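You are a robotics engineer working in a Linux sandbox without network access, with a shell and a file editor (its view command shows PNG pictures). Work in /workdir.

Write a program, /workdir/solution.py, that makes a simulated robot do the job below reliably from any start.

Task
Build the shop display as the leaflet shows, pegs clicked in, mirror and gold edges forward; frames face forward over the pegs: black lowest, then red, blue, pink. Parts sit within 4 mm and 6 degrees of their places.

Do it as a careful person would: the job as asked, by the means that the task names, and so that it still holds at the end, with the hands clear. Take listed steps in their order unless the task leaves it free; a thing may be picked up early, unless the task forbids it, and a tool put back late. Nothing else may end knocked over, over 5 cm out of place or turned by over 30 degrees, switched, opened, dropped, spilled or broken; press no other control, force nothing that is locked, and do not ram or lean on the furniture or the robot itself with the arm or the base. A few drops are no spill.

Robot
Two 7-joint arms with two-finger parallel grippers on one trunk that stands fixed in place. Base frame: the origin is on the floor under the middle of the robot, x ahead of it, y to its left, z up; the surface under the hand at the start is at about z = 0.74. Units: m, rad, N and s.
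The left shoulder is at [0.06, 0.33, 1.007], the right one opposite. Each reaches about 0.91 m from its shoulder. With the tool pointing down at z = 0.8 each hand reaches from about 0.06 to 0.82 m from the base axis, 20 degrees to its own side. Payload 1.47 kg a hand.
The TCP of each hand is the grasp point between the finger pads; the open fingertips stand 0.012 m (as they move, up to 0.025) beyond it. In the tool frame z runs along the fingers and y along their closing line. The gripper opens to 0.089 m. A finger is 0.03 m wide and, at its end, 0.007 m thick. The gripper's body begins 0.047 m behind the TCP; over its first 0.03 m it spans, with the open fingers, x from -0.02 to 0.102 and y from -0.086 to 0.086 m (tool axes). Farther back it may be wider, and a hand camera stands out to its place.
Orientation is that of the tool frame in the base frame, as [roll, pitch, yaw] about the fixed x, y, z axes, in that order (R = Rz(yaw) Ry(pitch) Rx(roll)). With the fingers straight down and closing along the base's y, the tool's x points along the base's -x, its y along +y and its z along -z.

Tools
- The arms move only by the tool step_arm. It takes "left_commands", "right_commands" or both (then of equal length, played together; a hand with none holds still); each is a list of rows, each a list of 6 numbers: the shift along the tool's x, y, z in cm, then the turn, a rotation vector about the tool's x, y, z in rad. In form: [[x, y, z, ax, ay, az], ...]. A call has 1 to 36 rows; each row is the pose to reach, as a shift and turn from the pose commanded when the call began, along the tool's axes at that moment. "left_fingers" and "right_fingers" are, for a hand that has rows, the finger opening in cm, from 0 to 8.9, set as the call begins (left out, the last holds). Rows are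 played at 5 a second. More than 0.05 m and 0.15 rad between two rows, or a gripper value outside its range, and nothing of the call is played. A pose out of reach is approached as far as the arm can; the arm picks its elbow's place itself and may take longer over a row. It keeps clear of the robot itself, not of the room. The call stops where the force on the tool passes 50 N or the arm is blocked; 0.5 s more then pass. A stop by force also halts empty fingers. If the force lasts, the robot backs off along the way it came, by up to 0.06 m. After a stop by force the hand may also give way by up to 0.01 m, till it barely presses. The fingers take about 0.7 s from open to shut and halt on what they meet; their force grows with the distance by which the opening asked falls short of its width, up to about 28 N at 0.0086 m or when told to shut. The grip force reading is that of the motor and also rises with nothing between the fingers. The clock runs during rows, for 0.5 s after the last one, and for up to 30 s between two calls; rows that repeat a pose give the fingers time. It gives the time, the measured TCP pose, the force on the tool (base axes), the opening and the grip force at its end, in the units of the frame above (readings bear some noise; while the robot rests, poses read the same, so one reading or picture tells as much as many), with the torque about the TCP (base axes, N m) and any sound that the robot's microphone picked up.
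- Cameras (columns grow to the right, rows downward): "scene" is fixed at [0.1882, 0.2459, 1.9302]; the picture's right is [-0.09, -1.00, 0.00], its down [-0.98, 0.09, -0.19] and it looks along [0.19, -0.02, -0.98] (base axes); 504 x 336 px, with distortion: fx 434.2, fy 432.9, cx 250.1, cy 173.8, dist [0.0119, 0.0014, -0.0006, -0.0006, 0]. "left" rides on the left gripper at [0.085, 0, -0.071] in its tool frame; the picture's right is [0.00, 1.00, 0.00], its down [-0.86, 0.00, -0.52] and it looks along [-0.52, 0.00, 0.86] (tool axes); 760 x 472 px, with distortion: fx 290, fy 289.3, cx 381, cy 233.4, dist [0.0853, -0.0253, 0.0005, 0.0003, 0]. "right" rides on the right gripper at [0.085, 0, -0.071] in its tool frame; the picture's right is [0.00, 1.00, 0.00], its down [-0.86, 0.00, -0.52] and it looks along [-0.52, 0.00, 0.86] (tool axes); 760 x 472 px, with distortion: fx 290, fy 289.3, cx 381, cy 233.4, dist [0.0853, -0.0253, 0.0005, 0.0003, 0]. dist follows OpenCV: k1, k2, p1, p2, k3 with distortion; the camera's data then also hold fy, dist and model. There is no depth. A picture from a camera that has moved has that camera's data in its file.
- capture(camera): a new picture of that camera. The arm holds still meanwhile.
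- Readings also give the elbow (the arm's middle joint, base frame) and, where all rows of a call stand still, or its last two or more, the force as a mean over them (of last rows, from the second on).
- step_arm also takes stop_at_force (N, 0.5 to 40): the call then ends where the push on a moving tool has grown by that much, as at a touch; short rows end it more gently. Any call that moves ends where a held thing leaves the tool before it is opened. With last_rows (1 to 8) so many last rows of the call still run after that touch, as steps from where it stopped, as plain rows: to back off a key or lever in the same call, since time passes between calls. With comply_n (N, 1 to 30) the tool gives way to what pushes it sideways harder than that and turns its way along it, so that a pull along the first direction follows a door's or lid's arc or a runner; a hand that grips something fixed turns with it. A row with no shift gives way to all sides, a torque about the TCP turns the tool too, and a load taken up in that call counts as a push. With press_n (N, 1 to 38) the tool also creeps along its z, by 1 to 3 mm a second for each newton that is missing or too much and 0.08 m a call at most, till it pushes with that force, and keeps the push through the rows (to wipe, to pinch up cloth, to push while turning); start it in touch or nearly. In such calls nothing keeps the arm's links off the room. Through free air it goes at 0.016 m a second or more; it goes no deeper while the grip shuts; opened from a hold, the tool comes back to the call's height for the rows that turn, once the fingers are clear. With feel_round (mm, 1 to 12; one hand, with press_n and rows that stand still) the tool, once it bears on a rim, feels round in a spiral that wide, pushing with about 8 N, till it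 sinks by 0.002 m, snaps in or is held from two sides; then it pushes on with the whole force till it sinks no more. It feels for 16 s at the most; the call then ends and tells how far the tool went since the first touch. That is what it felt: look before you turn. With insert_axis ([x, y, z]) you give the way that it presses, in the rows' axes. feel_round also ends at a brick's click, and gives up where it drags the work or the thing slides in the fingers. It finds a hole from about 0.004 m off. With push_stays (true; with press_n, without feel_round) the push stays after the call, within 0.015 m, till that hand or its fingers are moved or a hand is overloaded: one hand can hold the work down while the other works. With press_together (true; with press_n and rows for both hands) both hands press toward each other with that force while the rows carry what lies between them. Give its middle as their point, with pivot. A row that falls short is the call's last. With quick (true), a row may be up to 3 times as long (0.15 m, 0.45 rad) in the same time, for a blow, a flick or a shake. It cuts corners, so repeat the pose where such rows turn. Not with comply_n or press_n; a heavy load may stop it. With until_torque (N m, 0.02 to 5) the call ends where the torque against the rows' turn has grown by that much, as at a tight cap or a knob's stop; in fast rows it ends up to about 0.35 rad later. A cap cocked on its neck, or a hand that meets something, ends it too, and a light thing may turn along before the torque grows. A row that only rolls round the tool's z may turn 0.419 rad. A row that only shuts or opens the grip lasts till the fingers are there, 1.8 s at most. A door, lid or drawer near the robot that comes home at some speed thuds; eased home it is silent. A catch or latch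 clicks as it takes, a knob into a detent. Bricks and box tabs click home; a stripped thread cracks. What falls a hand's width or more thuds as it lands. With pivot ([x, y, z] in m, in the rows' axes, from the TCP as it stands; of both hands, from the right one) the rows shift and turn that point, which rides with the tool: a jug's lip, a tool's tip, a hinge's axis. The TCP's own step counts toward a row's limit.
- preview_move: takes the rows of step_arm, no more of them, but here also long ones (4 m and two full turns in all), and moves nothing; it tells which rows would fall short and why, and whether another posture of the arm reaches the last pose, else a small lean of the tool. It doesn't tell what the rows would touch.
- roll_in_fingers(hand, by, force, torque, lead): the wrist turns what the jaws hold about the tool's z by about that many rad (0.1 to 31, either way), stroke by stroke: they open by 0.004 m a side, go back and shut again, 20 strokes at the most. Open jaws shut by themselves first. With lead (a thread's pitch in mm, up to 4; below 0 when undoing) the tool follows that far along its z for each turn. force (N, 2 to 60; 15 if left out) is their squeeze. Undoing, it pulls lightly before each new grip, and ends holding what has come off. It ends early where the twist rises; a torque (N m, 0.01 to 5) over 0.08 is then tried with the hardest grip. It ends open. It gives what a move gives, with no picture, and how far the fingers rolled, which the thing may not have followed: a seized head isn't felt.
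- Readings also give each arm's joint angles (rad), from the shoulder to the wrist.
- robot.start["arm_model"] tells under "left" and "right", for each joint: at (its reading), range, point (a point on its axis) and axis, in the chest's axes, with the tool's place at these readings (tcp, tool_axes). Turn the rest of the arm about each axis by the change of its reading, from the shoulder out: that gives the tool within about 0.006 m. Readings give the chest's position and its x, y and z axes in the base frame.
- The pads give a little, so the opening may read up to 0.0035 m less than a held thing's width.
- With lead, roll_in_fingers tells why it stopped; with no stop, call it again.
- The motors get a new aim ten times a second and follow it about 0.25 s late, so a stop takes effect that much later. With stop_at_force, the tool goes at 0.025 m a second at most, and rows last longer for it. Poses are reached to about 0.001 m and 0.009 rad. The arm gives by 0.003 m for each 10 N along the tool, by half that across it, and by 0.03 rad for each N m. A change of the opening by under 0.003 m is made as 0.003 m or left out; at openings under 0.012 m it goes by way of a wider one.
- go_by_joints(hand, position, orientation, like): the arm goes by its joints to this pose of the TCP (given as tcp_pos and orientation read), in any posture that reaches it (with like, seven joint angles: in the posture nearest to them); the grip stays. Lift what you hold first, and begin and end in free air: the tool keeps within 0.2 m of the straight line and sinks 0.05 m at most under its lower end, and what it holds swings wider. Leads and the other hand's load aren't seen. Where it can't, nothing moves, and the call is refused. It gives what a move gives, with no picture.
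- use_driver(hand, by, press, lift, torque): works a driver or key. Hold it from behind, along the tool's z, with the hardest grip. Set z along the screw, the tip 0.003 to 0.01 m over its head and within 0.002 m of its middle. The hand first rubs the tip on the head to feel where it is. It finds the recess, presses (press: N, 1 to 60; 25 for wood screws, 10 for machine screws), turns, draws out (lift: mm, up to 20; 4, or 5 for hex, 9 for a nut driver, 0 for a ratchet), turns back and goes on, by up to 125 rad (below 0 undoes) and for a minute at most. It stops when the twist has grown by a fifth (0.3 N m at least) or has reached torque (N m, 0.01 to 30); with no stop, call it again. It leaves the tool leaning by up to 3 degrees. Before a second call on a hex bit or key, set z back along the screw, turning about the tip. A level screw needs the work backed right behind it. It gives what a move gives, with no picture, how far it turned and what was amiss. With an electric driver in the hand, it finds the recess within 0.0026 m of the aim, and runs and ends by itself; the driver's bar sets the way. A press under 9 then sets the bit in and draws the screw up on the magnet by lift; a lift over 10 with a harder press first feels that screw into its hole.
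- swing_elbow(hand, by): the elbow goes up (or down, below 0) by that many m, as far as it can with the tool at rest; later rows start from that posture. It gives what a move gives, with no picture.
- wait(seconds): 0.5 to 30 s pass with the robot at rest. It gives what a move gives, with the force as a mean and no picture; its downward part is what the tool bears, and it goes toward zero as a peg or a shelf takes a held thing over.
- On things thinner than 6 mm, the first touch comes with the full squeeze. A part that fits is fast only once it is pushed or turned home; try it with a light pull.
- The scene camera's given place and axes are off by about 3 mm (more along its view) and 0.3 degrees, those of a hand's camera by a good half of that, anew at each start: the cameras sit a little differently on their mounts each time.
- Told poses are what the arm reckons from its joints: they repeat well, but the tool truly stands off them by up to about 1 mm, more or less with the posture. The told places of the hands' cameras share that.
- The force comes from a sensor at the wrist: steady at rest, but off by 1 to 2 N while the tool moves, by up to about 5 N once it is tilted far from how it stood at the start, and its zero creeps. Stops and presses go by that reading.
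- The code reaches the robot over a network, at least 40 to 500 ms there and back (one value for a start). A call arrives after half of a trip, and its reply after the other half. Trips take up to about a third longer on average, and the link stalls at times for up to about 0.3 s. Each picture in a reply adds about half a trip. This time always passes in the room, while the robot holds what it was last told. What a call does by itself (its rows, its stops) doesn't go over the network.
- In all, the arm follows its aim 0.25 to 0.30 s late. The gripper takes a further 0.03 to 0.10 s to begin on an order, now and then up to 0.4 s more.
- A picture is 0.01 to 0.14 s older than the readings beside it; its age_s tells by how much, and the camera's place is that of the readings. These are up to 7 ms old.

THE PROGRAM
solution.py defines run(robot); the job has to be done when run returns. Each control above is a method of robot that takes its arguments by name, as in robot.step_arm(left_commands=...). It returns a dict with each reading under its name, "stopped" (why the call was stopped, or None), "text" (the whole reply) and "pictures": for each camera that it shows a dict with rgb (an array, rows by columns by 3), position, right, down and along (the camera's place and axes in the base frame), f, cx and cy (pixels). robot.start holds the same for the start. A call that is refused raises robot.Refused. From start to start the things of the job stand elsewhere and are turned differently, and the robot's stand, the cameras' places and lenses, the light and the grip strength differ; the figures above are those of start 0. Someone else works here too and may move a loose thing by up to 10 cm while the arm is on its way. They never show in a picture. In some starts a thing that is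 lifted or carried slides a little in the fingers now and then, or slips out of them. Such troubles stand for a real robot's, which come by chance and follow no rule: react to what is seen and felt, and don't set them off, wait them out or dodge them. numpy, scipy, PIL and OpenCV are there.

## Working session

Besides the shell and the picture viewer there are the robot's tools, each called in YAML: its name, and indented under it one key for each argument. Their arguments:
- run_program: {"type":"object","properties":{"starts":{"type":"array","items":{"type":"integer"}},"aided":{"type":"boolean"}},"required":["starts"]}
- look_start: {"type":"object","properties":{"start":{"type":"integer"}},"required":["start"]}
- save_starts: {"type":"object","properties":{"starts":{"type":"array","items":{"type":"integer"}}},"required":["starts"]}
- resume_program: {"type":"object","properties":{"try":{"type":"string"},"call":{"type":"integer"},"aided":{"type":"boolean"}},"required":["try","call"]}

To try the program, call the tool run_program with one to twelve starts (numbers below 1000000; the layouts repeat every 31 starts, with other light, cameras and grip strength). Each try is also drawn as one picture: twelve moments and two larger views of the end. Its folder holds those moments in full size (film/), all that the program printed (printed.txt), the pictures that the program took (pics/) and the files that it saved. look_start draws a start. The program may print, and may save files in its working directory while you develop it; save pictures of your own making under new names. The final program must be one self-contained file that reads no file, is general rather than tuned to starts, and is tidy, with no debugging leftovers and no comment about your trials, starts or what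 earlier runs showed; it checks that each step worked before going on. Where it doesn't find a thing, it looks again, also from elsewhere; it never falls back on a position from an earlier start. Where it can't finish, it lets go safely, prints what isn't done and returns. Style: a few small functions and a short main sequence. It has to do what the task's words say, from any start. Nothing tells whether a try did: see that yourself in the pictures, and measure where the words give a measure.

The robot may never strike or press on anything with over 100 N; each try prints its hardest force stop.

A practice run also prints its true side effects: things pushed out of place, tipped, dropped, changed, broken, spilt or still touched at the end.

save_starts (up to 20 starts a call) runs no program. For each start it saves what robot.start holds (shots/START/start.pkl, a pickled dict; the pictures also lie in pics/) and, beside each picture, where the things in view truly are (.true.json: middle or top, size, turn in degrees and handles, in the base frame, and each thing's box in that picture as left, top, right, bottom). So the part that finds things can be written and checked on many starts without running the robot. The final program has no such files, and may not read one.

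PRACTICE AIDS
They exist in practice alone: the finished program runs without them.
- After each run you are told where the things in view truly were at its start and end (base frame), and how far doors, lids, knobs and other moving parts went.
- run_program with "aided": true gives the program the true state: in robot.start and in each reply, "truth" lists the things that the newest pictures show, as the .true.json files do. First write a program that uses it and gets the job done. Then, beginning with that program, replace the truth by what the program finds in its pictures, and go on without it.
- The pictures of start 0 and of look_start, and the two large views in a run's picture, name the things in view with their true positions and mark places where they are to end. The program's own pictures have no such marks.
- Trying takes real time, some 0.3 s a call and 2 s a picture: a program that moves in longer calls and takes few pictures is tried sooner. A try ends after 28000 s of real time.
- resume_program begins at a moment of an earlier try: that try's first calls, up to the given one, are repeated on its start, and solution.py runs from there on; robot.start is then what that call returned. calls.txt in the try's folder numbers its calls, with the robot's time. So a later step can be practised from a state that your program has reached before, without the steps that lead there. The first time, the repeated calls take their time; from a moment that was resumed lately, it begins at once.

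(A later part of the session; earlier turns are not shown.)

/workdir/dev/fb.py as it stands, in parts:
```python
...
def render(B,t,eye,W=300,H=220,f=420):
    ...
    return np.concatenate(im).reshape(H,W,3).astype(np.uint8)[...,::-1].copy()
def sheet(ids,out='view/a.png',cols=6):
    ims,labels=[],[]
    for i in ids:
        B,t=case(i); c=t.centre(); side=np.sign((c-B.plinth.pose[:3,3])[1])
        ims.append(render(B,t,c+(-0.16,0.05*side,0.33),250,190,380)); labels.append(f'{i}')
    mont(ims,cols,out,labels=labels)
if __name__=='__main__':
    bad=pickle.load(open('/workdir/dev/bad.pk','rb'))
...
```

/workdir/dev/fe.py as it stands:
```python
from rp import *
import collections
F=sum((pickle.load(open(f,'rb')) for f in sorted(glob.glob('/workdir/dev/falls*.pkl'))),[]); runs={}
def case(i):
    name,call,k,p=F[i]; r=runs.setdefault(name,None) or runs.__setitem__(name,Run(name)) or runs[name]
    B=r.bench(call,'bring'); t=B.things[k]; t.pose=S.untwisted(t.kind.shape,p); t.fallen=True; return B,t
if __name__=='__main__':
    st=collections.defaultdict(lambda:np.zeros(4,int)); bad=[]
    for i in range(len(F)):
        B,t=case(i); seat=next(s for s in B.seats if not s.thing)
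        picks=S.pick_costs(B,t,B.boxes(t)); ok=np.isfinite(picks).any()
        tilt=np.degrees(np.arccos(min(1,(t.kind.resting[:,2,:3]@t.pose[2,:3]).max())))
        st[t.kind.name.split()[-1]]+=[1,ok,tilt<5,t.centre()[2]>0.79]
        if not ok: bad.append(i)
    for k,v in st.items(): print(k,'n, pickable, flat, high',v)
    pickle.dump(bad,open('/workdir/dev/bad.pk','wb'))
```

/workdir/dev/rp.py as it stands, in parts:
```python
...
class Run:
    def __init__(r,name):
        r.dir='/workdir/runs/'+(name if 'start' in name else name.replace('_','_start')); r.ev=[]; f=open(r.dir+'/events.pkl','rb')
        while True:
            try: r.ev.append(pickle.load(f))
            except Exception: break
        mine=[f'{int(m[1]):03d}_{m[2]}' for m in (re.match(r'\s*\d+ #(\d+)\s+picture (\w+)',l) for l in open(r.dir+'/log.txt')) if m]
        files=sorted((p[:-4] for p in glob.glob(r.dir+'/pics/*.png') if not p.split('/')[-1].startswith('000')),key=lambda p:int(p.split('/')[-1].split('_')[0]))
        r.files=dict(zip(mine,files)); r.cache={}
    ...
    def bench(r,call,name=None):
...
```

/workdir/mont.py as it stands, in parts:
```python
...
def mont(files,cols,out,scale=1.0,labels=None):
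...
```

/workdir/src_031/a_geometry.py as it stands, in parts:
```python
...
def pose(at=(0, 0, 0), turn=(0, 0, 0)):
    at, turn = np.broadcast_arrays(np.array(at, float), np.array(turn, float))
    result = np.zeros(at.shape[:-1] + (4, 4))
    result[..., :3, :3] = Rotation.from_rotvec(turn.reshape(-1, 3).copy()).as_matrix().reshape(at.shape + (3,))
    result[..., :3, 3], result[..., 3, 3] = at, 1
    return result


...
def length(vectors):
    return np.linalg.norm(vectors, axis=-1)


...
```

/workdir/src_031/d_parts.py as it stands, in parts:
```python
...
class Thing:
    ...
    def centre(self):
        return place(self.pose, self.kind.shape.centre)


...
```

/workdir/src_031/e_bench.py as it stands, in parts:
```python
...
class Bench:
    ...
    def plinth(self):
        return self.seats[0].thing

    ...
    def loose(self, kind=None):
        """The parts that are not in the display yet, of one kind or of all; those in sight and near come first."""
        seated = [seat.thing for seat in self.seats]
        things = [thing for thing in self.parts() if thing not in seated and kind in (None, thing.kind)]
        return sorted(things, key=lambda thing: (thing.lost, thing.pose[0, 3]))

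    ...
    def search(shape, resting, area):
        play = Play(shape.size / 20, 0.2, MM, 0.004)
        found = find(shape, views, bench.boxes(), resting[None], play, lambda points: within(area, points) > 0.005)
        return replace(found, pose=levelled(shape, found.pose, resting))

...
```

```bash
cd /workdir; for s in 64 69; do echo "== $s"; grep -nE "bring|TROUBLE|GAVE|FORCED|  drag |lift_out|dislodge|set_aside|measure .*|^.{14}  = +0\.[0-9]+ \(" runs/031_start$s/log.txt | grep -v "measure" | cut -c1-170 | sed -n 4,200p | awk '!/search_round/' | cut -c1-150; done | head -190
```

```text
== 64
357:   132 #70  bring seat shelf (0 -27 70)
384:   148 #78     FORCED DROP (534 374 806) yaw -174.8 tilt 23.9
388:   152 #81     TROUBLE the shelf slipped out of the fingers
430:   173 #89  bring seat shelf (0 -27 70)
540:   228 #118 bring seat shelf (0 23 98)
630:   260 #138 bring seat shelf (0 73 126)
654:   277 #146    FORCED DROP (419 372 829) yaw -169.5 tilt 12.2
658:   281 #149    TROUBLE the shelf slipped out of the fingers
700:   302 #157 bring seat shelf (0 73 126)
703:   302 #157  dislodge shelf@(418 371 760)
706:   302 #157   drag shelf@(418 371 760)
758:   347 #172 bring seat shelf (0 73 126)
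761:   347 #172  dislodge shelf@(418 371 760)
762:   347 #172   lift_out shelf@(418 371 760)
766:   347 #172   drag shelf@(418 371 760)
818:   392 #187 bring seat shelf (0 73 126)
821:   392 #187  dislodge shelf@(418 371 760)
822:   392 #187   lift_out shelf@(418 371 760)
899:   442 #209 bring seat shelf (0 73 126)
912:   453 #213   TROUBLE there is no room round the shelf
914:   453 #213 bring seat shelf (0 73 126)
925:   460 #215   TROUBLE there is no room round the shelf
927:   460 #215 bring seat shelf (0 73 126)
930:   460 #215  dislodge shelf@(670 273 741)
933:   460 #215   drag shelf@(670 273 741)
935:   460 #215   lift_out shelf@(670 273 741)
944:   464 #217     TROUBLE there is no room round the shelf
946:   464 #217 bring seat shelf (0 73 126)
949:   464 #217  dislodge shelf@(670 272 741)
952:   464 #217   drag shelf@(670 272 741)
954:   464 #217   lift_out shelf@(670 272 741)
1039:   520 #242 bring seat shelf (0 73 126)
1051:   526 #245   TROUBLE there is no room round the shelf
1053:   526 #245 bring seat shelf (0 73 126)
1056:   526 #245  dislodge shelf@(679 -75 742)
1059:   526 #245   drag shelf@(679 -75 742)
1061:   526 #245   lift_out shelf@(679 -75 742)
1090:   556 #257       TROUBLE the shelf slipped out of the fingers
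1131:   576 #265 bring seat shelf (0 73 126)
1160:   593 #275    TROUBLE the shelf slipped out of the fingers
1240:   636 #291 bring seat shelf (0 73 126)
1323:   669 #308 bring seat peg (0 -88 42)
1344:   694 #315    FORCED DROP (400 369 802) yaw 19.8 tilt 110.9
1348:   698 #318    TROUBLE the peg slipped out of the fingers
1419:   738 #331 bring seat peg (0 -88 42)
1513:   808 #362 bring seat mirror (0 109 124)
1601:   851 #381 bring seat name plate (0 -116 10)
1626:   870 #389    FORCED DROP (408 141 766) yaw 11.9 tilt 26.3
1630:   874 #392    TROUBLE the name plate slipped out of the fingers
1671:   907 #401 bring seat name plate (0 -116 10)
1674:   907 #401  dislodge name plate@(401 133 751)
1677:   907 #401   drag name plate@(401 133 751)
1679:   907 #401   lift_out name plate@(401 133 751)
1681:   907 #401   TROUBLE the hands can not get at the name plate
1721:   939 #409 bring seat name plate (0 -116 10)
1724:   939 #409  dislodge name plate@(401 134 751)
1727:   939 #409   drag name plate@(401 134 751)
1729:   939 #409   lift_out name plate@(401 134 751)
1731:   939 #409   TROUBLE the hands can not get at the name plate
1771:   969 #417 bring seat name plate (0 -116 10)
1774:   969 #417  dislodge name plate@(401 134 752)
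1777:   969 #417   drag name plate@(401 134 752)
1779:   969 #417   lift_out name plate@(401 134 752)
1781:   969 #417   TROUBLE the hands can not get at the name plate
1822:  1002 #426 GAVE UP name plate
1823:  1002 #426 bring seat black frame (0 -86 47)
1848:  1023 #434    FORCED DROP (458 146 796) yaw 7.0 tilt 65.3
1852:  1027 #437    TROUBLE the black frame slipped out of the fingers
1892:  1051 #445 bring seat black frame (0 -86 47)
1895:  1051 #445  dislodge black frame@(456 126 767)
1898:  1051 #445   drag black frame@(456 126 767)
1900:  1051 #445   lift_out black frame@(456 126 767)
1923:  1070 #453      TROUBLE the fingers missed the black frame
1965:  1100 #463 bring seat black frame (0 -86 47)
1968:  1100 #463  dislodge black frame@(462 134 766)
1971:  1100 #463   drag black frame@(462 134 766)
1973:  1100 #463   lift_out black frame@(462 134 766)
1995:  1118 #470      TROUBLE the fingers missed the black frame
2037:  1142 #480 bring seat black frame (0 -86 47)
2040:  1142 #480  dislodge black frame@(462 135 766)
2043:  1142 #480   drag black frame@(462 135 766)
2045:  1142 #480   lift_out black frame@(462 135 766)
2066:  1162 #486      TROUBLE the fingers missed the black frame
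2108:  1193 #496 GAVE UP black frame
== 69
281:   206 #74  bring seat side panel (-78 9 8)
561:   384 #147 bring seat shelf (0 -77 42)
644:   417 #163 bring seat shelf (0 -27 70)
671:   438 #171    FORCED DROP (554 240 803) yaw -0.3 tilt 39.8
675:   442 #174    TROUBLE the shelf slipped out of the fingers
718:   471 #182 bring seat shelf (0 -27 70)
831:   538 #214 bring seat shelf (0 23 98)
914:   566 #230 bring seat shelf (0 73 126)
938:   587 #238    FORCED DROP (649 224 828) yaw 175.6 tilt 62.8
942:   592 #241    TROUBLE the shelf slipped out of the fingers
982:   612 #249 bring seat shelf (0 73 126)
985:   612 #249  dislodge shelf@(652 219 756)
988:   612 #249   drag shelf@(652 219 756)
990:   612 #249   lift_out shelf@(652 219 756)
992:   612 #249   TROUBLE the hands can not get at the shelf
1032:   638 #257 bring seat shelf (0 73 126)
1035:   638 #257  dislodge shelf@(652 219 756)
1038:   638 #257   drag shelf@(652 219 756)
1040:   638 #257   lift_out shelf@(652 219 756)
1042:   638 #257   TROUBLE the hands can not get at the shelf
1082:   665 #265 bring seat shelf (0 73 126)
1085:   665 #265  dislodge shelf@(652 219 756)
1088:   665 #265   drag shelf@(652 219 756)
1090:   665 #265   lift_out shelf@(652 219 756)
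1092:   665 #265   TROUBLE the hands can not get at the shelf
1132:   688 #273 bring seat shelf (0 73 126)
1135:   688 #273  dislodge shelf@(652 218 756)
1138:   688 #273   drag shelf@(652 218 756)
1140:   688 #273   lift_out shelf@(652 218 756)
1142:   688 #273   TROUBLE the hands can not get at the shelf
1182:   714 #281 bring seat shelf (0 73 126)
1185:   714 #281  dislodge shelf@(652 219 757)
1188:   714 #281   drag shelf@(652 219 757)
1190:   714 #281   lift_out shelf@(652 219 757)
1192:   714 #281   TROUBLE the hands can not get at the shelf
1232:   742 #289 bring seat shelf (0 73 126)
1235:   742 #289  dislodge shelf@(652 219 756)
1238:   742 #289   drag shelf@(652 219 756)
1240:   742 #289   lift_out shelf@(652 219 756)
1242:   742 #289   TROUBLE the hands can not get at the shelf
1282:   766 #297 bring seat shelf (0 73 126)
1285:   766 #297  dislodge shelf@(652 219 756)
1288:   766 #297   drag shelf@(652 219 756)
1290:   766 #297   lift_out shelf@(652 219 756)
1292:   766 #297   TROUBLE the hands can not get at the shelf
1327:   787 #303    TROUBLE the left hand found no way
1338:   797 #307 bring seat shelf (0 73 126)
1341:   797 #307  dislodge shelf@(652 219 757)
1344:   797 #307   drag shelf@(652 219 757)
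1346:   797 #307   lift_out shelf@(652 219 757)
1348:   797 #307   TROUBLE the hands can not get at the shelf
1388:   826 #315 bring seat shelf (0 73 126)
1391:   826 #315  dislodge shelf@(652 219 756)
1394:   826 #315   drag shelf@(652 219 756)
1396:   826 #315   lift_out shelf@(652 219 756)
1398:   826 #315   TROUBLE the hands can not get at the shelf
1438:   851 #323 bring seat shelf (0 73 126)
1441:   851 #323  dislodge shelf@(652 218 756)
1444:   851 #323   drag shelf@(652 218 756)
1446:   851 #323   lift_out shelf@(652 218 756)
1448:   851 #323   TROUBLE the hands can not get at the shelf
1488:   879 #331 bring seat shelf (0 73 126)
1491:   879 #331  dislodge shelf@(652 219 756)
1494:   879 #331   drag shelf@(652 219 756)
1496:   879 #331   lift_out shelf@(652 219 756)
1498:   879 #331   TROUBLE the hands can not get at the shelf
1500:   879 #331 GAVE UP shelf
1539:   910 #339 bring seat peg (0 -88 42)
1561:   937 #346    FORCED DROP (611 -16 787) yaw 169.2 tilt 95.9
1565:   941 #349    TROUBLE the peg slipped out of the fingers
1607:   965 #358 bring seat peg (0 -88 42)
1704:  1043 #394 bring seat mirror (0 109 124)
1790:  1084 #412 bring seat name plate (0 -116 10)
1815:  1106 #420    FORCED DROP (670 -3 767) yaw -20.3 tilt 24.6
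1819:  1110 #423    TROUBLE the name plate slipped out of the fingers
1861:  1138 #432 bring seat name plate (0 -116 10)
1864:  1138 #432  dislodge name plate@(657 -16 751)
1867:  1138 #432   drag name plate@(657 -16 751)
1869:  1138 #432   lift_out name plate@(657 -16 751)
1871:  1138 #432   TROUBLE the hands can not get at the name plate
1911:  1162 #440 bring seat name plate (0 -116 10)
1914:  1162 #440  dislodge name plate@(657 -17 751)
1917:  1162 #440   drag name plate@(657 -17 751)
1919:  1162 #440   lift_out name plate@(657 -17 751)
1921:  1162 #440   TROUBLE the hands can not get at the name plate
1961:  1185 #448 bring seat name plate (0 -116 10)
1964:  1185 #448  dislodge name plate@(657 -17 751)
1967:  1185 #448   drag name plate@(657 -17 751)
1969:  1185 #448   lift_out name plate@(657 -17 751)
1971:  1185 #448   TROUBLE the hands can not get at the name plate
2011:  1210 #456 GAVE UP name plate
2012:  1210 #456 bring seat black frame (0 -86 47)
2036:  1231 #464    FORCED DROP (669 -1 797) yaw 7.1 tilt 43.0
2040:  1236 #467    TROUBLE the black frame slipped out of the fingers
2080:  1260 #475 bring seat black frame (0 -86 47)
2098:  1269 #478   TROUBLE there is no room round the black frame
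2100:  1269 #478 bring seat black frame (0 -86 47)
2103:  1269 #478  dislodge black frame@(642 3 762)
2105:  1269 #478    set_aside name plate@(656 -17 751)
2108:  1269 #478   drag black frame@(642 3 762)
2110:  1269 #478   lift_out black frame@(642 3 762)
2192:  1320 #499 bring seat black frame (0 -86 47)
2217:  1341 #508    FORCED DROP (560 -12 816) yaw 0.5 tilt 23.8
2221:  1346 #511    TROUBLE the black frame slipped out of the fingers
```

```bash
cd /workdir && L=runs/031_start64/log.txt; sed -n '706,716p;766,776p' $L | cut -c1-250; echo; sed -n '822,826p;845,925p' $L | grep -vE "picture|park|find share|look_at" | cut -c1-190
```

```text
   302 #157   drag shelf@(418 371 760)
   302 #157    park right
   302 #157    move left (452 372 836) yaw 90.2 tilt 180.0 0
   309 #158     step l n=20 fingers=0.0 -> (428.7 341.0 1045.6) F(-0.4 0.1 0.0) w0.0  q(0.13 -0.41 -0.11 2.21 -0.09 1.30 -0.25)
   314 #159     step l n=20 fingers=0.0 -> (451.7 371.5 835.6) F(-0.3 0.0 0.0) w0.0  q(-0.12 -0.03 0.01 2.50 0.01 0.67 1.45)
   316 #160    step l n=8 stop_at_force=3 -> (451.9 371.9 798.5) F(-0.5 0.1 0.1) w0.0 
   318 #161    step l n=10 stop_at_force=3 -> (451.5 371.7 788.5) F(-0.7 0.6 1.1) M(-0.02 -0.04 -0.01) w0.0 stopped in row 8 (left hand): the force on the tool changed by as much as was asked; the commanded pose now lies on the row's line, as far alo
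   318 #161    bear left 5 2
   319 #162     step l n=1  -> (451.7 371.5 788.2) F(-1.6 0.1 4.4) w0.0 
   320 #163    step l n=20 stop_at_force=10 -> (449.5 383.9 788.1) F(-2.2 1.8 4.1) M(-0.02 0.01 -0.04) w0.0 stopped in row 5 (left hand): the force on the tool changed by as much as was asked; the commanded pose now lies on the row's line, as far alo
   322 #164    step l n=5  -> (449.5 382.9 836.7) F(-0.3 0.3 -0.2) w0.0 
   347 #172   drag shelf@(418 371 760)
   347 #172    park right
   347 #172    move left (452 371 836) yaw 90.2 tilt 180.0 0
   356 #173     step l n=27  -> (451.6 371.0 836.8) F(-0.4 -0.1 0.2) w0.0  q(-0.14 -0.03 0.04 2.50 0.01 0.68 1.46)
   358 #174    step l n=8 stop_at_force=3 -> (451.4 371.3 797.5) F(-0.4 -0.1 0.2) w0.0 
   360 #175    step l n=9 stop_at_force=3 -> (451.7 371.5 788.4) F(-0.6 0.4 1.4) M(0.00 -0.03 -0.01) w0.0 stopped in row 7 (left hand): the force on the tool changed by as much as was asked; the commanded pose now lies on the row's line, as far along
   360 #175    bear left 5 2
   361 #176     step l n=1  -> (451.9 371.3 788.1) F(-1.5 0.0 4.5) w0.0 
   363 #177    step l n=20 stop_at_force=10 -> (449.8 382.0 788.0) F(-2.3 1.6 4.3) M(-0.01 -0.01 -0.03) w0.0 stopped in row 5 (left hand): the force on the tool changed by as much as was asked; the commanded pose now lies on the row's line, as far al
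   364 #178    step l n=5  -> (449.4 381.0 836.6) F(-0.3 0.0 0.0) w0.0 
   364 #178    = 1 

   392 #187   lift_out shelf@(418 371 760)
   392 #187    take_hold shelf@(418 371 760) left grasp at(68 0 2) z(0.21 -0.00 -0.98) x(-0.98 -0.01 -0.21) w48 lean
   392 #187     move left (339 357 833) yaw 10.4 tilt 167.9 0.062
   399 #188      step l n=26  -> (339.2 356.4 830.9) F(-0.1 0.0 0.2) w0.0  q(-0.18 -0.24 0.08 2.70 0.04 0.90 0.04)
   412 #195      track_held left
   412 #196       fit share 0.65 of 51 moved (-0.8 0.4 0.1) (0.0 -0.4 0.4) cpu 0.0
   412 #196       fit share 0.68 of 51 moved (-0.9 1.2 2.2) (1.0 -0.1 0.3) cpu 0.0
   412 #196       =  (669 273 776) yaw -85.1 tilt 0.6 | est-true (-0.4 -0.5 -1.9) yaw -85.0 tilt 2
   415 #197      step l n=7 stop_at_force=3 -> (676.8 191.5 775.2) F(-0.4 0.0 -0.3) w48.0 
   416 #198      step l n=5 stop_at_force=3 -> (675.7 191.8 766.9) F(-0.2 -0.3 0.1) w48.0 
   416 #198      let_go left
   418 #199       step l n=2 fingers=5.5 -> (675.6 191.8 766.9) F(-0.3 0.0 0.1) w54.4 
   419 #200       step l n=5  -> (675.6 192.8 817.4) F(-0.3 -0.1 -0.1) w54.4 
   419 #201      track shelf@(669 272 743)
   419 #201       refit share 0.72 of 52 moved (-0.4 1.7 -0.1) (0.0 0.0 0.4) cpu 0.0
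   419 #201       =  (669 273 740) yaw -85.2 tilt 0.0 | est-true (-1.2 1.4 0.5) yaw -86.0 tilt 0
   419 #201    = 1 
   419 #201 seek shelf@(669 273 742)
   419 #201   move left (628 216 973) yaw 38.8 tilt 153.0
   424 #202    step l n=16  -> (627.7 216.3 973.5) F(-0.3 -0.2 -0.3) w54.4  q(0.27 0.24 0.07 1.80 -0.55 1.00 1.32)
   424 #203   move left (666 403 944) yaw 131.3 tilt 151.4
   429 #204    step l n=19  -> (665.1 403.8 944.5) F(-0.1 -0.1 -0.1) w54.4  q(-0.26 0.70 -0.06 1.14 0.47 1.55 1.85)
   429 #205  search_round shelf@(669 273 742) 0.16
   429 #205   fit share 0.52 of 213 moved (1.3 -0.8 -1.2) (0.0 -0.0 -0.0) cpu 0.0
   429 #205   refit share 0.52 of 213 moved (1.3 -0.8 -1.6) (0.1 -0.2 -0.0) cpu 0.1
   429 #205   refit share 0.52 of 213 moved (1.3 -0.8 -1.6) (0.1 -0.2 -0.0) cpu 0.1
   429 #205   =  0.52 (670 273 739) yaw -85.3 tilt 0.2 | est-true (0.2 0.6 -1.0) yaw -86.0 tilt 0
   429 #205   move left (673 234 894) yaw 43.1 tilt 164.0
   437 #206    step l n=18  -> (672.4 233.7 895.2) F(-0.4 -0.1 0.0) w54.4  q(0.21 0.65 0.05 1.34 -0.31 1.26 1.14)
   437 #207   move left (640 314 895) yaw 146.8 tilt 165.7
   442 #208    step l n=21  -> (640.3 313.9 895.6) F(-0.3 -0.1 -0.1) w54.4  q(0.07 0.38 -0.13 1.79 0.35 0.92 2.29)
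   442 #209  measure shelf@(669 273 742) (670 273 739) yaw -85.3 tilt 0.2
   442 #209   refit share 0.87 of 228 moved (-0.7 -0.2 -0.1) (-0.2 0.0 -0.1) cpu 0.1
   442 #209   refit share 0.82 of 228 moved (-0.1 0.2 -0.5) (-0.0 -0.0 0.1) cpu 0.1
   442 #209   =  0.82 (669 273 740) yaw -85.3 tilt 0.0 | est-true (-0.7 0.6 0.1) yaw -86.0 tilt 0
   442 #209 bring seat shelf (0 73 126)
   442 #209  best_plan shelf@(669 273 742)
   442 #209   = plan 4.0 left grasp at(0 0 2) z(0.00 0.00 -1.00) x(1.00 0.00 0.00) w48 cpu 0.0
   442 #209  take_hold shelf@(669 273 742) left grasp at(0 0 2) z(0.00 0.00 -1.00) x(1.00 0.00 0.00) w48
   442 #209   move left (669 273 813) yaw -85.3 tilt 180.0 0.06
   447 #210    step l n=19  -> (656.1 296.0 905.7) F(-0.2 -0.1 -0.2) w54.4  q(-0.10 0.46 0.14 1.63 0.09 1.03 0.45)
   451 #211    step l n=19  -> (668.6 272.6 813.5) F(-0.2 -0.3 -0.2) w54.4  q(-0.23 0.69 0.41 1.58 -0.31 0.94 -1.21)
   453 #212    step l n=2 fingers=6.0 -> (668.6 272.6 813.7) F(-0.3 -0.3 0.0) w59.5 
   453 #213   track shelf@(669 273 742)
   453 #213    refit share 0.83 of 92 moved (-0.3 -0.3 -0.2) (-0.1 -0.0 -0.1) cpu 0.0
   453 #213    =  (669 272 739) yaw -85.4 tilt 0.1 | est-true (-0.9 0.3 -0.2) yaw -86.0 tilt 0
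   453 #213   TROUBLE there is no room round the shelf
   453 #213 empty_hands 
   453 #213 bring seat shelf (0 73 126)
   453 #213  best_plan shelf@(669 272 742)
   453 #213   = plan 4.9 left grasp at(0 0 2) z(-0.42 0.00 -0.91) x(-0.91 0.00 0.42) w48 cpu 0.0
   453 #213  take_hold shelf@(669 272 742) left grasp at(0 0 2) z(-0.42 0.00 -0.91) x(-0.91 0.00 0.42) w48
   453 #213   move left (669 275 817) yaw 94.6 tilt 155.1 0.06
   460 #214    step l n=33  -> (668.5 275.5 818.1) F(-0.2 -0.1 -0.2) w59.5  q(0.49 0.77 -0.36 1.44 -0.18 1.10 1.96)
   460 #215   track shelf@(669 272 742)
   460 #215    refit share 0.74 of 92 moved (0.5 0.7 -0.4) (0.1 0.0 -0.0) cpu 0.1
   460 #215    =  (670 273 739) yaw -85.4 tilt 0.0 | est-true (-0.4 1.0 -0.6) yaw -86.0 tilt 0
   460 #215   TROUBLE there is no room round the shelf
```

```bash
cd /workdir && cat > dev/cs.py <<'E'
from fb import *
def real(run,call,name):
    B=Run(run).bench(call,'bring'); t=[t for t in B.things if name in t.kind.name and t.fallen and t in B.loose()][-1]; return B,t
CASES=[('031_64',157,'shelf'),('031_64',401,'plate'),('031_64',445,'frame'),('031_69',249,'shelf'),('031_69',432,'plate')]
if __name__=='__main__':
    ims=[];labels=[]
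    for run in ('031_64','031_69','031_76','031_88'):
        seen=set()
        for l in open('/workdir/runs/'+run.replace('_','_start')+'/log.txt'):
            m=re.search(r'#(\d+) +dislodge (.*?)@\((.*?)\)',l)
            if m and (m[2],int(m[3].split()[0])//15) not in seen:
                seen.add((m[2],int(m[3].split()[0])//15)); B=Run(run).bench(int(m[1]),'bring'); c=np.array(m[3].split(),float)/1000
                t=min(B.things,key=lambda t:S.length(t.centre()-c)); side=np.sign((c-B.plinth.pose[:3,3])[1])
                ims.append(render(B,t,c+(-0.2,0.03*side,0.3),250,190,380)); labels.append(f'{run[4:]} #{m[1]}')
    mont(ims,6,'view/a.png',labels=labels)
E
OMP_NUM_THREADS=1 python dev/cs.py
```

```text
(no output)
```

View /workdir/view/a.png

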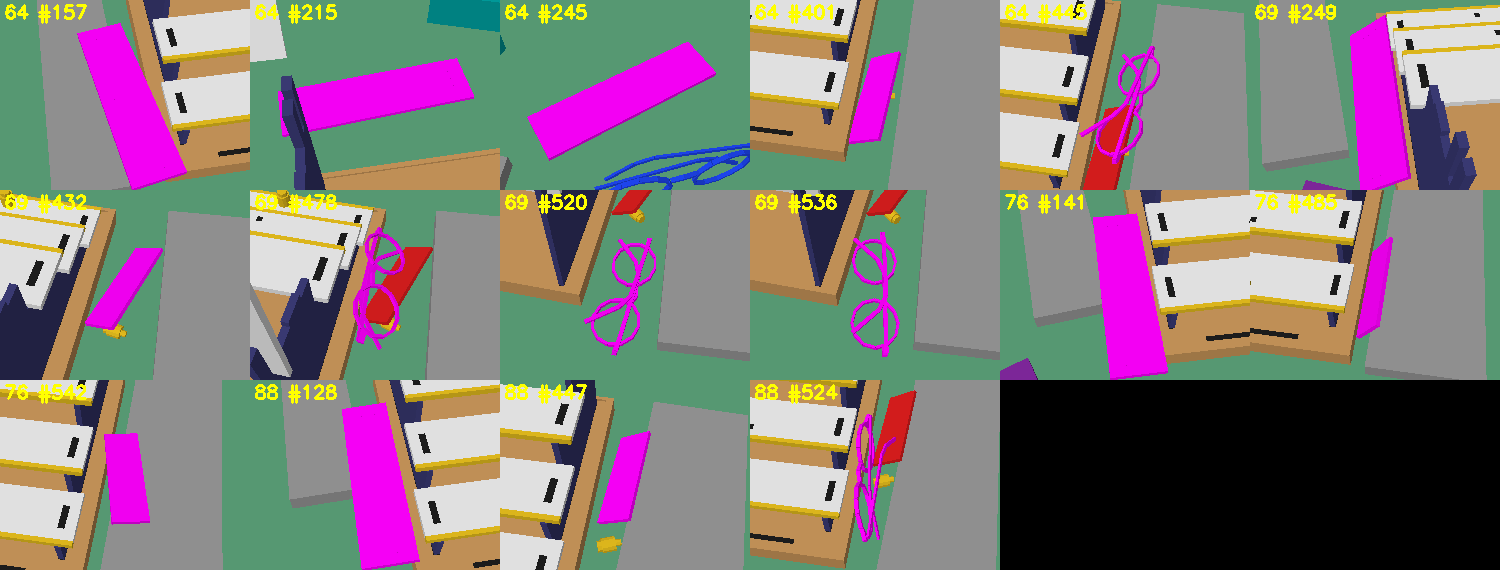

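```bash
cd /workdir && for s in 76 88; do echo "== $s"; grep -nE "bring|TROUBLE|GAVE|FORCED|  drag |lift_out|set_aside|stop_at_force=10|50 N|passed|take_hold.*(frame|plate|shelf)|fingers=0.0.* w[1-9]" runs/031_start$s/log.txt | grep -vE "side panel|mirror" | sed -E 's/ stopped in row ([0-9]+).*/ STOP\1/; s/ M\(.*\) w/ w/; s/ +/ /g' | cut -c1-125 | awk -v s=$s '(s==76 && (NR>6 && NR<24 || NR>52)) || (s==88 && NR>6 && NR<62)'; done
```

```text
== 76
393: 205 #84 bring seat shelf (0 -27 70)
396: 205 #84 take_hold shelf@(577 640 754) left grasp at(0 0 2) z(0.00 0.00 -1.00) x(-1.00 0.00 -0.00) w48
414: 217 #90 step l n=2 fingers=0.0 -> (577.4 638.9 766.9) F(0.8 -0.4 -0.2) w47.5 
420: 224 #92 FORCED DROP (577 359 796) yaw 177.8 tilt 41.5
424: 229 #95 TROUBLE the shelf slipped out of the fingers
466: 258 #103 bring seat shelf (0 -27 70)
471: 258 #103 take_hold shelf@(654 632 754) left grasp at(0 0 2) z(0.00 0.00 -1.00) x(1.00 0.00 0.00) w48
489: 269 #109 step l n=2 fingers=0.0 -> (654.3 631.8 767.2) F(0.6 -0.8 -0.3) w47.5 
556: 289 #122 bring seat shelf (0 23 98)
561: 289 #122 take_hold shelf@(732 624 755) left grasp at(0 0 2) z(-0.37 0.00 -0.93) x(-0.93 0.00 0.37) w48
576: 304 #128 step l n=2 fingers=0.0 -> (732.4 620.1 771.4) F(0.6 -0.8 0.0) w47.9 
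643: 324 #141 bring seat shelf (0 73 126)
649: 324 #141 drag shelf@(578 356 760)
658: 346 #147 step l n=35 stop_at_force=10 -> (529.5 507.1 786.2) F(0.5 -0.2 -0.6) w0.0 
694: 367 #154 TROUBLE the left hand found no way
707: 379 #158 bring seat shelf (0 73 126)
711: 379 #158 lift_out shelf@(578 355 760)
1291: 812 #317 TROUBLE no place to look from
1365: 864 #342 TROUBLE no place to look from
1439: 914 #367 TROUBLE no place to look from
1513: 932 #380 bring seat peg (0 -88 42)
1527: 950 #384 TROUBLE the peg is not where it was
1529: 950 #384 bring seat peg (0 -88 42)
1540: 956 #386 TROUBLE the peg is not where it was
1542: 956 #386 bring seat peg (0 -88 42)
1560: 974 #391 step l n=2 fingers=0.0 -> (466.7 252.6 765.4) F(0.3 -0.6 -0.1) w13.0 
1567: 986 #394 FORCED DROP (575 373 783) yaw 15.7 tilt 82.9
1571: 991 #397 TROUBLE the peg slipped out of the fingers
1613: 1016 #405 bring seat peg (0 -88 42)
1631: 1029 #409 step l n=2 fingers=0.0 -> (467.3 205.1 765.5) F(0.7 0.3 0.0) w13.0 
1651: 1043 #417 bring seat peg (0 -88 42)
1668: 1062 #422 step r n=2 fingers=0.0 -> (565.5 -4.2 765.6) F(0.2 -0.2 -0.1) w13.0 
1683: 1079 #428 step r n=2 fingers=0.0 -> (594.1 -267.8 906.7) F(0.5 -0.6 0.0) w13.0 
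1692: 1087 #433 step l n=2 fingers=0.0 -> (587.8 -224.7 901.8) F(0.4 0.1 -0.2) w13.0 
1696: 1091 #436 step l n=2 fingers=0.0 -> (587.8 -224.8 901.9) F(0.4 -0.3 0.1) w13.0 
1760: 1134 #454 step l n=2 fingers=0.0 -> (687.9 114.2 845.8) F(0.8 -0.5 0.5) w4.0 
1827: 1164 #466 bring seat name plate (0 -116 10)
1830: 1164 #466 take_hold name plate@(695 43 763) left grasp at(-30 0 30) z(0.00 0.00 -1.00) x(1.00 0.00 0.00) w4
1845: 1179 #472 step l n=2 fingers=0.0 -> (664.0 41.6 797.0) F(0.5 -0.4 0.3) w4.0 
1851: 1190 #474 FORCED DROP (571 138 773) yaw -174.2 tilt 52.2
1855: 1194 #477 TROUBLE the name plate slipped out of the fingers
1895: 1218 #485 bring seat name plate (0 -116 10)
1901: 1218 #485 drag name plate@(577 130 756)
1909: 1233 #490 step l n=15 stop_at_force=10 -> (538.5 110.9 794.7) F(2.9 -1.2 4.3) w0.0 
1951: 1261 #500 bring seat name plate (0 -116 10)
1955: 1261 #500 lift_out name plate@(577 131 755)
1956: 1261 #500 take_hold name plate@(577 131 755) left grasp at(0 0 30) z(0.01 0.00 -1.00) x(1.00 0.00 0.01) w4 lean
1971: 1273 #506 step l n=2 fingers=0.0 -> (571.4 108.9 787.2) F(0.5 -0.6 0.3) w4.0 
2032: 1313 #522 bring seat name plate (0 -116 10)
2035: 1313 #522 take_hold name plate@(600 -255 742) right grasp at(-30 0 17) z(0.00 1.00 0.00) x(1.00 -0.00 0.00) w34
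2052: 1334 #529 step r n=2 fingers=0.0 -> (571.9 -264.0 765.9) F(1.0 -0.9 1.4) w33.8 
2058: 1340 #531 FORCED DROP (620 104 787) yaw 15.5 tilt 71.1
2062: 1345 #534 TROUBLE the name plate slipped out of the fingers
2104: 1369 #542 bring seat name plate (0 -116 10)
2110: 1369 #542 drag name plate@(616 120 761)
2121: 1391 #549 step l n=25 stop_at_force=10 -> (619.1 92.0 785.1) F(0.7 -3.0 2.6) w0.0 STOP5
2164: 1416 #558 bring seat name plate (0 -116 10)
2168: 1416 #558 lift_out name plate@(617 120 759)
2172: 1416 #558 drag name plate@(617 120 759)
2181: 1430 #564 step l n=35 stop_at_force=10 -> (617.9 98.7 786.3) F(0.7 -2.0 2.6) w0.0 STOP3
2224: 1453 #573 bring seat name plate (0 -116 10)
2228: 1453 #573 lift_out name plate@(617 120 759)
2232: 1453 #573 drag name plate@(617 120 759)
2241: 1475 #579 step l n=35 stop_at_force=10 -> (653.9 -29.5 783.0) F(0.6 -0.4 0.2) w0.0 
2284: 1501 #588 bring seat name plate (0 -116 10)
2288: 1501 #588 lift_out name plate@(617 118 759)
2292: 1501 #588 drag name plate@(617 118 759)
2301: 1516 #594 step l n=35 stop_at_force=10 -> (617.7 100.0 786.2) F(0.8 -2.0 2.5) w0.0 STOP3
2344: 1540 #603 bring seat name plate (0 -116 10)
2348: 1540 #603 lift_out name plate@(617 118 759)
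2349: 1540 #603 take_hold name plate@(617 118 759) left grasp at(30 0 17) z(-0.00 -1.00 -0.00) x(1.00 -0.00 0.00) w34 lean
2366: 1560 #611 step l n=2 fingers=0.0 -> (569.4 106.0 781.6) F(0.6 -0.2 -0.2) w33.8 
2440: 1620 #633 bring seat name plate (0 -116 10)
2443: 1620 #633 take_hold name plate@(511 -247 742) right grasp at(-30 0 17) z(0.00 1.00 0.00) x(-1.00 0.00 0.00) w34
2459: 1634 #639 step r n=2 fingers=0.0 -> (504.8 -217.4 765.4) F(0.1 -1.1 0.2) w33.8 
2475: 1660 #646 step r n=2 fingers=0.0 -> (509.8 -254.1 871.7) F(1.1 -0.6 0.0) w33.8 
2483: 1666 #650 step l n=2 fingers=0.0 -> (523.9 -225.8 936.6) F(0.8 -0.6 0.2) w4.0 
2487: 1670 #653 step l n=2 fingers=0.0 -> (523.9 -225.8 936.4) F(0.7 -0.6 0.3) w4.0 
2557: 1701 #666 bring seat black frame (0 -86 47)
2560: 1701 #666 take_hold black frame@(843 79 763) left grasp at(36 5 28) z(0.00 0.42 -0.91) x(-1.00 0.00 -0.00) w18
2576: 1719 #673 step l n=2 fingers=0.0 -> (823.0 44.8 786.0) F(0.0 -1.6 3.2) w18.7 
2582: 1728 #675 FORCED DROP (579 135 821) yaw 168.2 tilt 27.8
2586: 1733 #678 TROUBLE the black frame slipped out of the fingers
2626: 1765 #686 bring seat black frame (0 -86 47)
2629: 1765 #686 take_hold black frame@(565 130 776) right grasp at(64 4 24) z(-0.88 0.00 -0.47) x(-0.47 0.00 0.88) w14
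2648: 1784 #692 step r n=2 fingers=0.0 -> (499.2 135.3 794.0) F(-1.1 0.5 0.0) w14.8 
2654: 1788 #694 FORCED DROP (568 130 832) yaw 172.5 tilt 12.4
2658: 1793 #697 TROUBLE the black frame slipped out of the fingers
== 88
368: 158 #72 take_hold shelf@(574 623 754) left grasp at(0 0 2) z(0.00 0.00 -1.00) x(-1.00 0.00 -0.00) w48
387: 171 #78 step l n=2 fingers=0.0 -> (574.6 622.3 767.9) F(0.1 -0.3 0.2) w47.5 
393: 178 #80 FORCED DROP (544 370 805) yaw 178.2 tilt 33.4
397: 183 #83 TROUBLE the shelf slipped out of the fingers
441: 213 #92 bring seat shelf (0 -27 70)
446: 213 #92 take_hold shelf@(652 622 754) left grasp at(0 0 2) z(0.00 0.00 -1.00) x(1.00 0.00 0.00) w48
465: 231 #99 step l n=2 fingers=0.0 -> (652.8 624.0 767.9) F(-0.2 -0.2 -0.4) w48.0 
527: 248 #109 bring seat shelf (0 23 98)
532: 248 #109 take_hold shelf@(730 623 754) left grasp at(0 0 2) z(-0.37 0.00 -0.93) x(-0.93 0.00 0.37) w48
547: 264 #115 step l n=2 fingers=0.0 -> (731.0 618.5 771.5) F(0.2 -0.2 -0.3) w48.0 
614: 284 #128 bring seat shelf (0 73 126)
620: 284 #128 drag shelf@(545 367 761)
628: 305 #133 step l n=35 stop_at_force=10 -> (583.4 510.1 790.3) F(0.1 -0.2 -0.2) w0.0 
671: 328 #142 bring seat shelf (0 73 126)
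675: 328 #142 lift_out shelf@(546 367 760)
679: 328 #142 drag shelf@(546 367 760)
688: 350 #147 step l n=35 stop_at_force=10 -> (511.3 511.3 790.1) F(-0.1 -0.2 -0.5) w0.0 
731: 378 #156 bring seat shelf (0 73 126)
735: 378 #156 lift_out shelf@(545 367 762)
739: 378 #156 drag shelf@(545 367 762)
748: 405 #162 step l n=35 stop_at_force=10 -> (583.4 511.1 789.7) F(0.1 0.0 -0.6) w0.0 
791: 431 #171 bring seat shelf (0 73 126)
795: 431 #171 lift_out shelf@(545 367 760)
799: 431 #171 drag shelf@(545 367 760)
807: 453 #176 step l n=35 stop_at_force=10 -> (511.9 511.6 790.2) F(0.3 -0.3 -0.7) w0.0 
850: 481 #185 bring seat shelf (0 73 126)
854: 481 #185 lift_out shelf@(544 367 760)
858: 481 #185 drag shelf@(544 367 760)
866: 502 #190 step l n=35 stop_at_force=10 -> (512.6 511.5 790.2) F(0.5 -0.1 -0.3) w0.0 
912: 527 #199 bring seat shelf (0 73 126)
916: 527 #199 lift_out shelf@(545 367 760)
920: 527 #199 drag shelf@(545 367 760)
930: 549 #205 step l n=35 stop_at_force=10 -> (514.3 512.0 789.4) F(0.2 -0.7 -0.6) w0.0 
973: 574 #214 bring seat shelf (0 73 126)
977: 574 #214 lift_out shelf@(545 366 760)
981: 574 #214 drag shelf@(545 366 760)
990: 595 #220 step l n=35 stop_at_force=10 -> (515.7 512.8 789.2) F(0.2 -0.5 -0.7) w0.0 
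1033: 624 #229 bring seat shelf (0 73 126)
1037: 624 #229 lift_out shelf@(542 367 762)
1041: 624 #229 drag shelf@(542 367 762)
1049: 646 #234 step l n=35 stop_at_force=10 -> (512.6 520.0 782.3) F(0.3 -0.8 -0.9) w0.0 
1090: 673 #243 bring seat shelf (0 73 126)
1094: 673 #243 lift_out shelf@(541 373 763)
1098: 673 #243 drag shelf@(541 373 763)
1108: 694 #250 step l n=15 stop_at_force=10 -> (540.7 373.2 791.8) F(-0.7 0.6 2.7) w0.0 STOP4
1153: 719 #259 bring seat shelf (0 73 126)
1157: 719 #259 lift_out shelf@(542 372 760)
1158: 719 #259 take_hold shelf@(542 372 760) left grasp at(68 0 2) z(0.41 0.14 -0.90) x(0.91 -0.16 0.39) w48 lean
1173: 734 #265 step l n=2 fingers=0.0 -> (477.2 388.3 778.1) F(-0.1 -0.8 -0.4) w48.8 
1223: 768 #277 bring seat shelf (0 73 126)
1229: 768 #277 drag shelf@(542 373 760)
1238: 783 #282 step l n=15 stop_at_force=10 -> (541.6 427.9 790.0) F(0.2 -0.8 -0.6) w0.0 
1281: 809 #291 bring seat shelf (0 73 126)
1285: 809 #291 lift_out shelf@(542 373 762)
1286: 809 #291 take_hold shelf@(542 373 762) left grasp at(68 0 2) z(0.21 -0.04 -0.98) x(-0.98 -0.01 -0.21) w48 lean
```

```bash
cd /workdir && for s in 64 69 88; do grep -B4 -E "TROUBLE the fingers missed the black" runs/031_start$s/log.txt | grep -E "fingers=0.0|est-true" | sed -E 's/ +/ /g' | cut -c1-130; grep -E "take_hold black" runs/031_start$s/log.txt | sed -E 's/ +/ /g' | cut -c1-130; done
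```

```text
 1070 #453 step l n=2 fingers=0.0 -> (436.0 111.6 798.9) F(-0.3 0.0 0.3) w0.0 
 1118 #470 step r n=2 fingers=0.0 -> (412.9 113.9 800.5) F(-1.1 -0.7 1.4) w11.2 
 1162 #486 step l n=2 fingers=0.0 -> (411.8 114.0 799.1) F(-0.2 -2.2 0.5) w5.8 
 1002 #426 take_hold black frame@(485 -210 763) right grasp at(54 4 24) z(-0.57 0.00 -0.82) x(-0.82 0.00 0.57) w16
 1051 #445 take_hold black frame@(456 126 767) left grasp at(-36 10 28) z(0.33 -0.67 -0.67) x(-0.95 -0.23 -0.23) w28 lean
 1100 #463 take_hold black frame@(462 134 766) right grasp at(-36 10 28) z(-0.36 -0.41 -0.84) x(0.93 -0.15 -0.32) w28 lean
 1142 #480 take_hold black frame@(462 135 766) left grasp at(-36 10 28) z(-0.08 -0.41 -0.91) x(-1.00 0.03 0.07) w28 lean
 1387 #525 = (513 6 745) yaw -6.5 tilt 89.9 | est-true (0.4 -0.3 0.9) yaw -7.0 tilt 90
 1389 #526 step r n=2 fingers=0.0 -> (481.1 -16.1 779.5) F(0.5 -4.0 6.4) w16.6 
 1433 #542 = (505 11 750) yaw 8.9 tilt 94.3 | est-true (-0.1 -1.1 0.5) yaw 9.0 tilt 95
 1435 #543 step l n=2 fingers=0.0 -> (484.7 -20.0 787.6) F(1.7 -3.3 1.8) w11.5 
 1473 #557 = (503 11 748) yaw 8.3 tilt 90.6 | est-true (0.4 -0.6 1.5) yaw 8.0 tilt 92
 1475 #558 step l n=2 fingers=0.0 -> (474.7 -21.4 780.9) F(1.5 -4.7 1.5) w19.4 
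 1210 #456 take_hold black frame@(660 -263 763) right grasp at(0 7 30) z(0.71 0.00 -0.71) x(0.71 0.00 0.71) w24
 1260 #475 take_hold black frame@(642 3 762) right grasp at(-34 -2 23) z(0.00 1.00 0.00) x(1.00 -0.00 0.00) w46
 1269 #478 take_hold black frame@(642 3 762) right grasp at(-34 -2 23) z(0.25 0.96 0.08) x(0.97 -0.25 -0.01) w46 lean
 1320 #499 take_hold black frame@(584 -445 748) right grasp at(-34 -2 23) z(0.00 1.00 0.00) x(-1.00 0.00 0.00) w46
 1376 #520 take_hold black frame@(510 -18 755) right grasp at(-34 -3 23) z(0.68 -0.73 -0.00) x(0.73 0.68 -0.01) w46 lean
 1415 #536 take_hold black frame@(508 -12 757) left grasp at(-34 -3 23) z(0.62 -0.78 -0.01) x(0.78 0.62 0.00) w46 lean
 1460 #553 take_hold black frame@(506 -12 757) left grasp at(-34 -3 23) z(0.69 -0.73 -0.01) x(0.73 0.69 0.00) w46 lean
 1449 #528 = (522 139 745) yaw -172.5 tilt 17.6 | est-true (0.7 -0.9 0.9) yaw -172.0 tilt 17
 1451 #529 step l n=2 fingers=0.0 -> (506.5 123.2 809.8) F(0.2 0.9 15.4) w0.0 
 1501 #545 = (524 136 744) yaw -173.7 tilt 2.7 | est-true (-0.5 -1.0 1.1) yaw -174.0 tilt 3
 1503 #546 step r n=2 fingers=0.0 -> (487.5 129.8 804.7) F(0.2 3.9 0.8) w6.0 
 1283 #471 take_hold black frame@(865 136 763) left grasp at(36 5 28) z(0.50 -0.61 -0.61) x(-0.87 -0.35 -0.35) w18
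 1441 #524 take_hold black frame@(519 137 770) left grasp at(36 5 28) z(-0.08 -0.71 -0.70) x(1.00 -0.07 -0.04) w18 lean
 1482 #539 take_hold black frame@(524 126 767) right grasp at(54 4 24) z(-0.28 -0.00 -0.96) x(-0.96 0.00 0.28) w16 lean
```

```bash
cd /workdir && L=runs/031_start76/log.txt; sed -n '711,1300p' $L | grep -E "bring|TROUBLE|seek|put_down|take_hold|insert|overview|= +0\.[0-9]+ \(|stopped|measure |prepare|confirm" | sed -E 's/ +/ /g' | cut -c1-170 | head -60; grep -n "passed\|50 N\|blocked" $L | cut -c1-330 | head
```

```text
 379 #158 take_hold shelf@(578 355 760) left grasp at(68 0 2) z(0.06 -0.02 -1.00) x(-1.00 0.01 -0.06) w48 lean
 398 #166 step l n=12 stop_at_force=4 -> (481.2 358.7 773.9) F(0.3 -0.3 0.4) M(0.13 0.14 0.00) w47.9 stopped in row 10 (left hand): the force on the tool changed by as mu
 402 #168 seek shelf@(576 355 760)
 412 #172 = 0.67 (578 357 759) yaw 179.4 tilt 3.7 | est-true (-0.2 -0.0 -0.2) yaw 179.0 tilt 3
 426 #176 measure shelf@(576 355 760) (578 357 759) yaw 179.4 tilt 3.7
 426 #176 = 0.70 (578 357 757) yaw 179.1 tilt 0.0 | est-true (-0.4 -0.3 -2.1) yaw 179.0 tilt 3
 426 #176 bring seat shelf (0 73 126)
 436 #179 step l n=9 stop_at_force=3 -> (527.4 367.8 788.3) F(0.5 0.0 0.3) M(0.07 0.08 0.00) w0.0 stopped in row 7 (left hand): the force on the tool changed by as much a
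 447 #182 seek shelf@(580 496 757)
 456 #186 = 0.68 (578 357 765) yaw -2.0 tilt 175.1 | est-true (0.8 -0.0 0.2) yaw 178.0 tilt 3
 470 #190 measure shelf@(580 496 757) (578 357 765) yaw -2.0 tilt 175.1
 470 #190 = 0.83 (577 356 759) yaw 178.0 tilt 3.8 | est-true (0.3 -0.8 -0.3) yaw 178.0 tilt 3
 470 #190 bring seat shelf (0 73 126)
 470 #190 take_hold shelf@(577 356 762) left grasp at(68 0 2) z(0.08 0.07 -0.99) x(-0.99 0.13 -0.07) w48 lean
 483 #196 step l n=2 fingers=0.0 -> (504.4 371.3 793.6) F(0.2 8.6 4.5) M(0.28 0.04 0.23) w9.7 stopped in row 1 (left hand): the force on the tool passed its limit at 50 N
 483 #196 TROUBLE the fingers missed the shelf
 487 #198 seek shelf@(577 357 762)
 498 #202 = 0.70 (576 350 760) yaw -175.7 tilt 3.2 | est-true (0.5 0.6 0.1) yaw -176.0 tilt 3
 510 #206 measure shelf@(577 357 762) (576 350 760) yaw -175.7 tilt 3.2
 510 #206 = 0.64 (576 350 757) yaw -175.9 tilt 0.0 | est-true (0.5 -0.0 -2.1) yaw -176.0 tilt 3
 510 #206 bring seat shelf (0 73 126)
 510 #206 take_hold shelf@(576 350 760) left grasp at(68 0 2) z(-0.17 -0.04 -0.98) x(-0.98 0.07 0.17) w48 lean
 529 #213 step l n=12 stop_at_force=4 -> (478.1 342.7 772.4) F(0.8 -0.1 -0.2) M(0.05 0.21 0.02) w48.2 stopped in row 11 (left hand): the force on the tool changed by as m
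 532 #215 seek shelf@(575 345 759)
 545 #219 = 0.73 (576 350 759) yaw -175.5 tilt 0.9 | est-true (0.4 0.5 -0.5) yaw -175.0 tilt 3
 562 #223 measure shelf@(575 345 759) (576 350 759) yaw -175.5 tilt 0.9
 562 #223 = 0.68 (576 350 758) yaw -175.3 tilt 0.0 | est-true (-0.0 0.4 -2.0) yaw -175.0 tilt 3
 562 #223 bring seat shelf (0 73 126)
 562 #223 take_hold shelf@(576 350 760) left grasp at(68 0 2) z(0.05 0.10 -0.99) x(-1.00 0.00 -0.05) w48 lean
 576 #230 put_down left (526 -297 740) yaw 103.0 tilt 0.0
 589 #237 seek shelf@(527 -297 743)
 602 #241 = 0.77 (526 -297 745) yaw -76.8 tilt 179.7 | est-true (0.4 0.1 0.2) yaw 103.0 tilt 0
 621 #246 measure shelf@(527 -297 743) (526 -297 745) yaw -76.8 tilt 179.7
 621 #246 = 0.66 (527 -296 740) yaw 103.2 tilt 0.0 | est-true (0.7 0.6 0.4) yaw 103.0 tilt 0
 621 #246 bring seat shelf (0 73 126)
 621 #246 take_hold shelf@(527 -296 742) left grasp at(0 0 2) z(-0.42 0.00 -0.91) x(0.91 0.00 -0.42) w48
 643 #254 insert left seat shelf (0 73 126) (0 0 0) yaw 0.0 tilt 0.0
 654 #258 TROUBLE the shelf slipped out of the fingers
 654 #258 seek shelf@(575 127 744)
 664 #262 = 0.70 (541 122 795) yaw -9.2 tilt 37.2 | est-true (0.6 -0.3 -0.4) yaw -9.0 tilt 37
 678 #266 measure shelf@(575 127 744) (541 122 795) yaw -9.2 tilt 37.2
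 678 #266 = 0.80 (541 122 795) yaw -9.4 tilt 37.4 | est-true (0.1 -0.3 -0.1) yaw -9.0 tilt 37
 678 #266 bring seat shelf (0 73 126)
 678 #266 take_hold shelf@(539 123 797) left grasp at(0 0 2) z(-0.37 0.16 -0.91) x(-0.93 -0.07 0.37) w48 lean
 692 #273 insert left seat shelf (0 73 126) (0 0 0) yaw 0.0 tilt 0.0
 720 #282 step l n=12 stop_at_force=3.5 -> (701.8 238.9 893.0) F(0.5 -0.8 0.8) M(0.23 0.00 -0.01) w47.9 stopped in row 10 (left hand): the force on the tool changed by as
 723 #283 step l n=11 stop_at_force=3.5 -> (701.9 239.0 893.0) F(0.4 -1.0 0.9) M(0.20 0.02 0.01) w47.9 stopped in row 9 (left hand): the force on the tool changed by as m
 726 #284 step l n=12 stop_at_force=3.5 -> (702.1 236.9 892.8) F(-0.2 -0.6 0.8) M(0.08 0.00 0.00) w47.9 stopped in row 11 (left hand): the force on the tool changed by as
 729 #285 step l n=13 stop_at_force=3.5 -> (701.6 239.6 892.8) F(1.0 -0.5 0.3) M(0.08 0.10 0.07) w47.9 stopped in row 12 (left hand): the force on the tool changed by as 
 765 #295 TROUBLE no place to look from
 771 #298 step l n=11 stop_at_force=3.5 -> (702.5 238.0 891.4) F(-0.3 -0.6 1.2) M(-0.05 0.01 -0.04) w47.9 stopped in row 10 (left hand): the force on the tool changed by 
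 777 #302 step l n=11 stop_at_force=3.5 -> (701.9 237.8 891.2) F(0.0 -0.3 1.2) M(0.05 -0.01 -0.02) w47.9 stopped in row 9 (left hand): the force on the tool changed by as
 783 #306 step l n=12 stop_at_force=3.5 -> (702.2 235.3 891.4) F(0.1 0.0 1.2) M(0.02 0.02 -0.02) w47.9 stopped in row 10 (left hand): the force on the tool changed by as 
 790 #310 step l n=14 stop_at_force=3.5 -> (702.2 241.8 891.4) F(0.4 -0.4 0.5) M(0.06 -0.01 0.00) w47.9 stopped in row 12 (left hand): the force on the tool changed by as
 812 #317 TROUBLE no place to look from
856:   483 #196      step l n=2 fingers=0.0 -> (504.4 371.3 793.6) F(0.2 8.6 4.5) M(0.28 0.04 0.23) w9.7 stopped in row 1 (left hand): the force on the tool passed its limit at 50 N (the readings are from after the stop); the commanded pose is now the measured one
```

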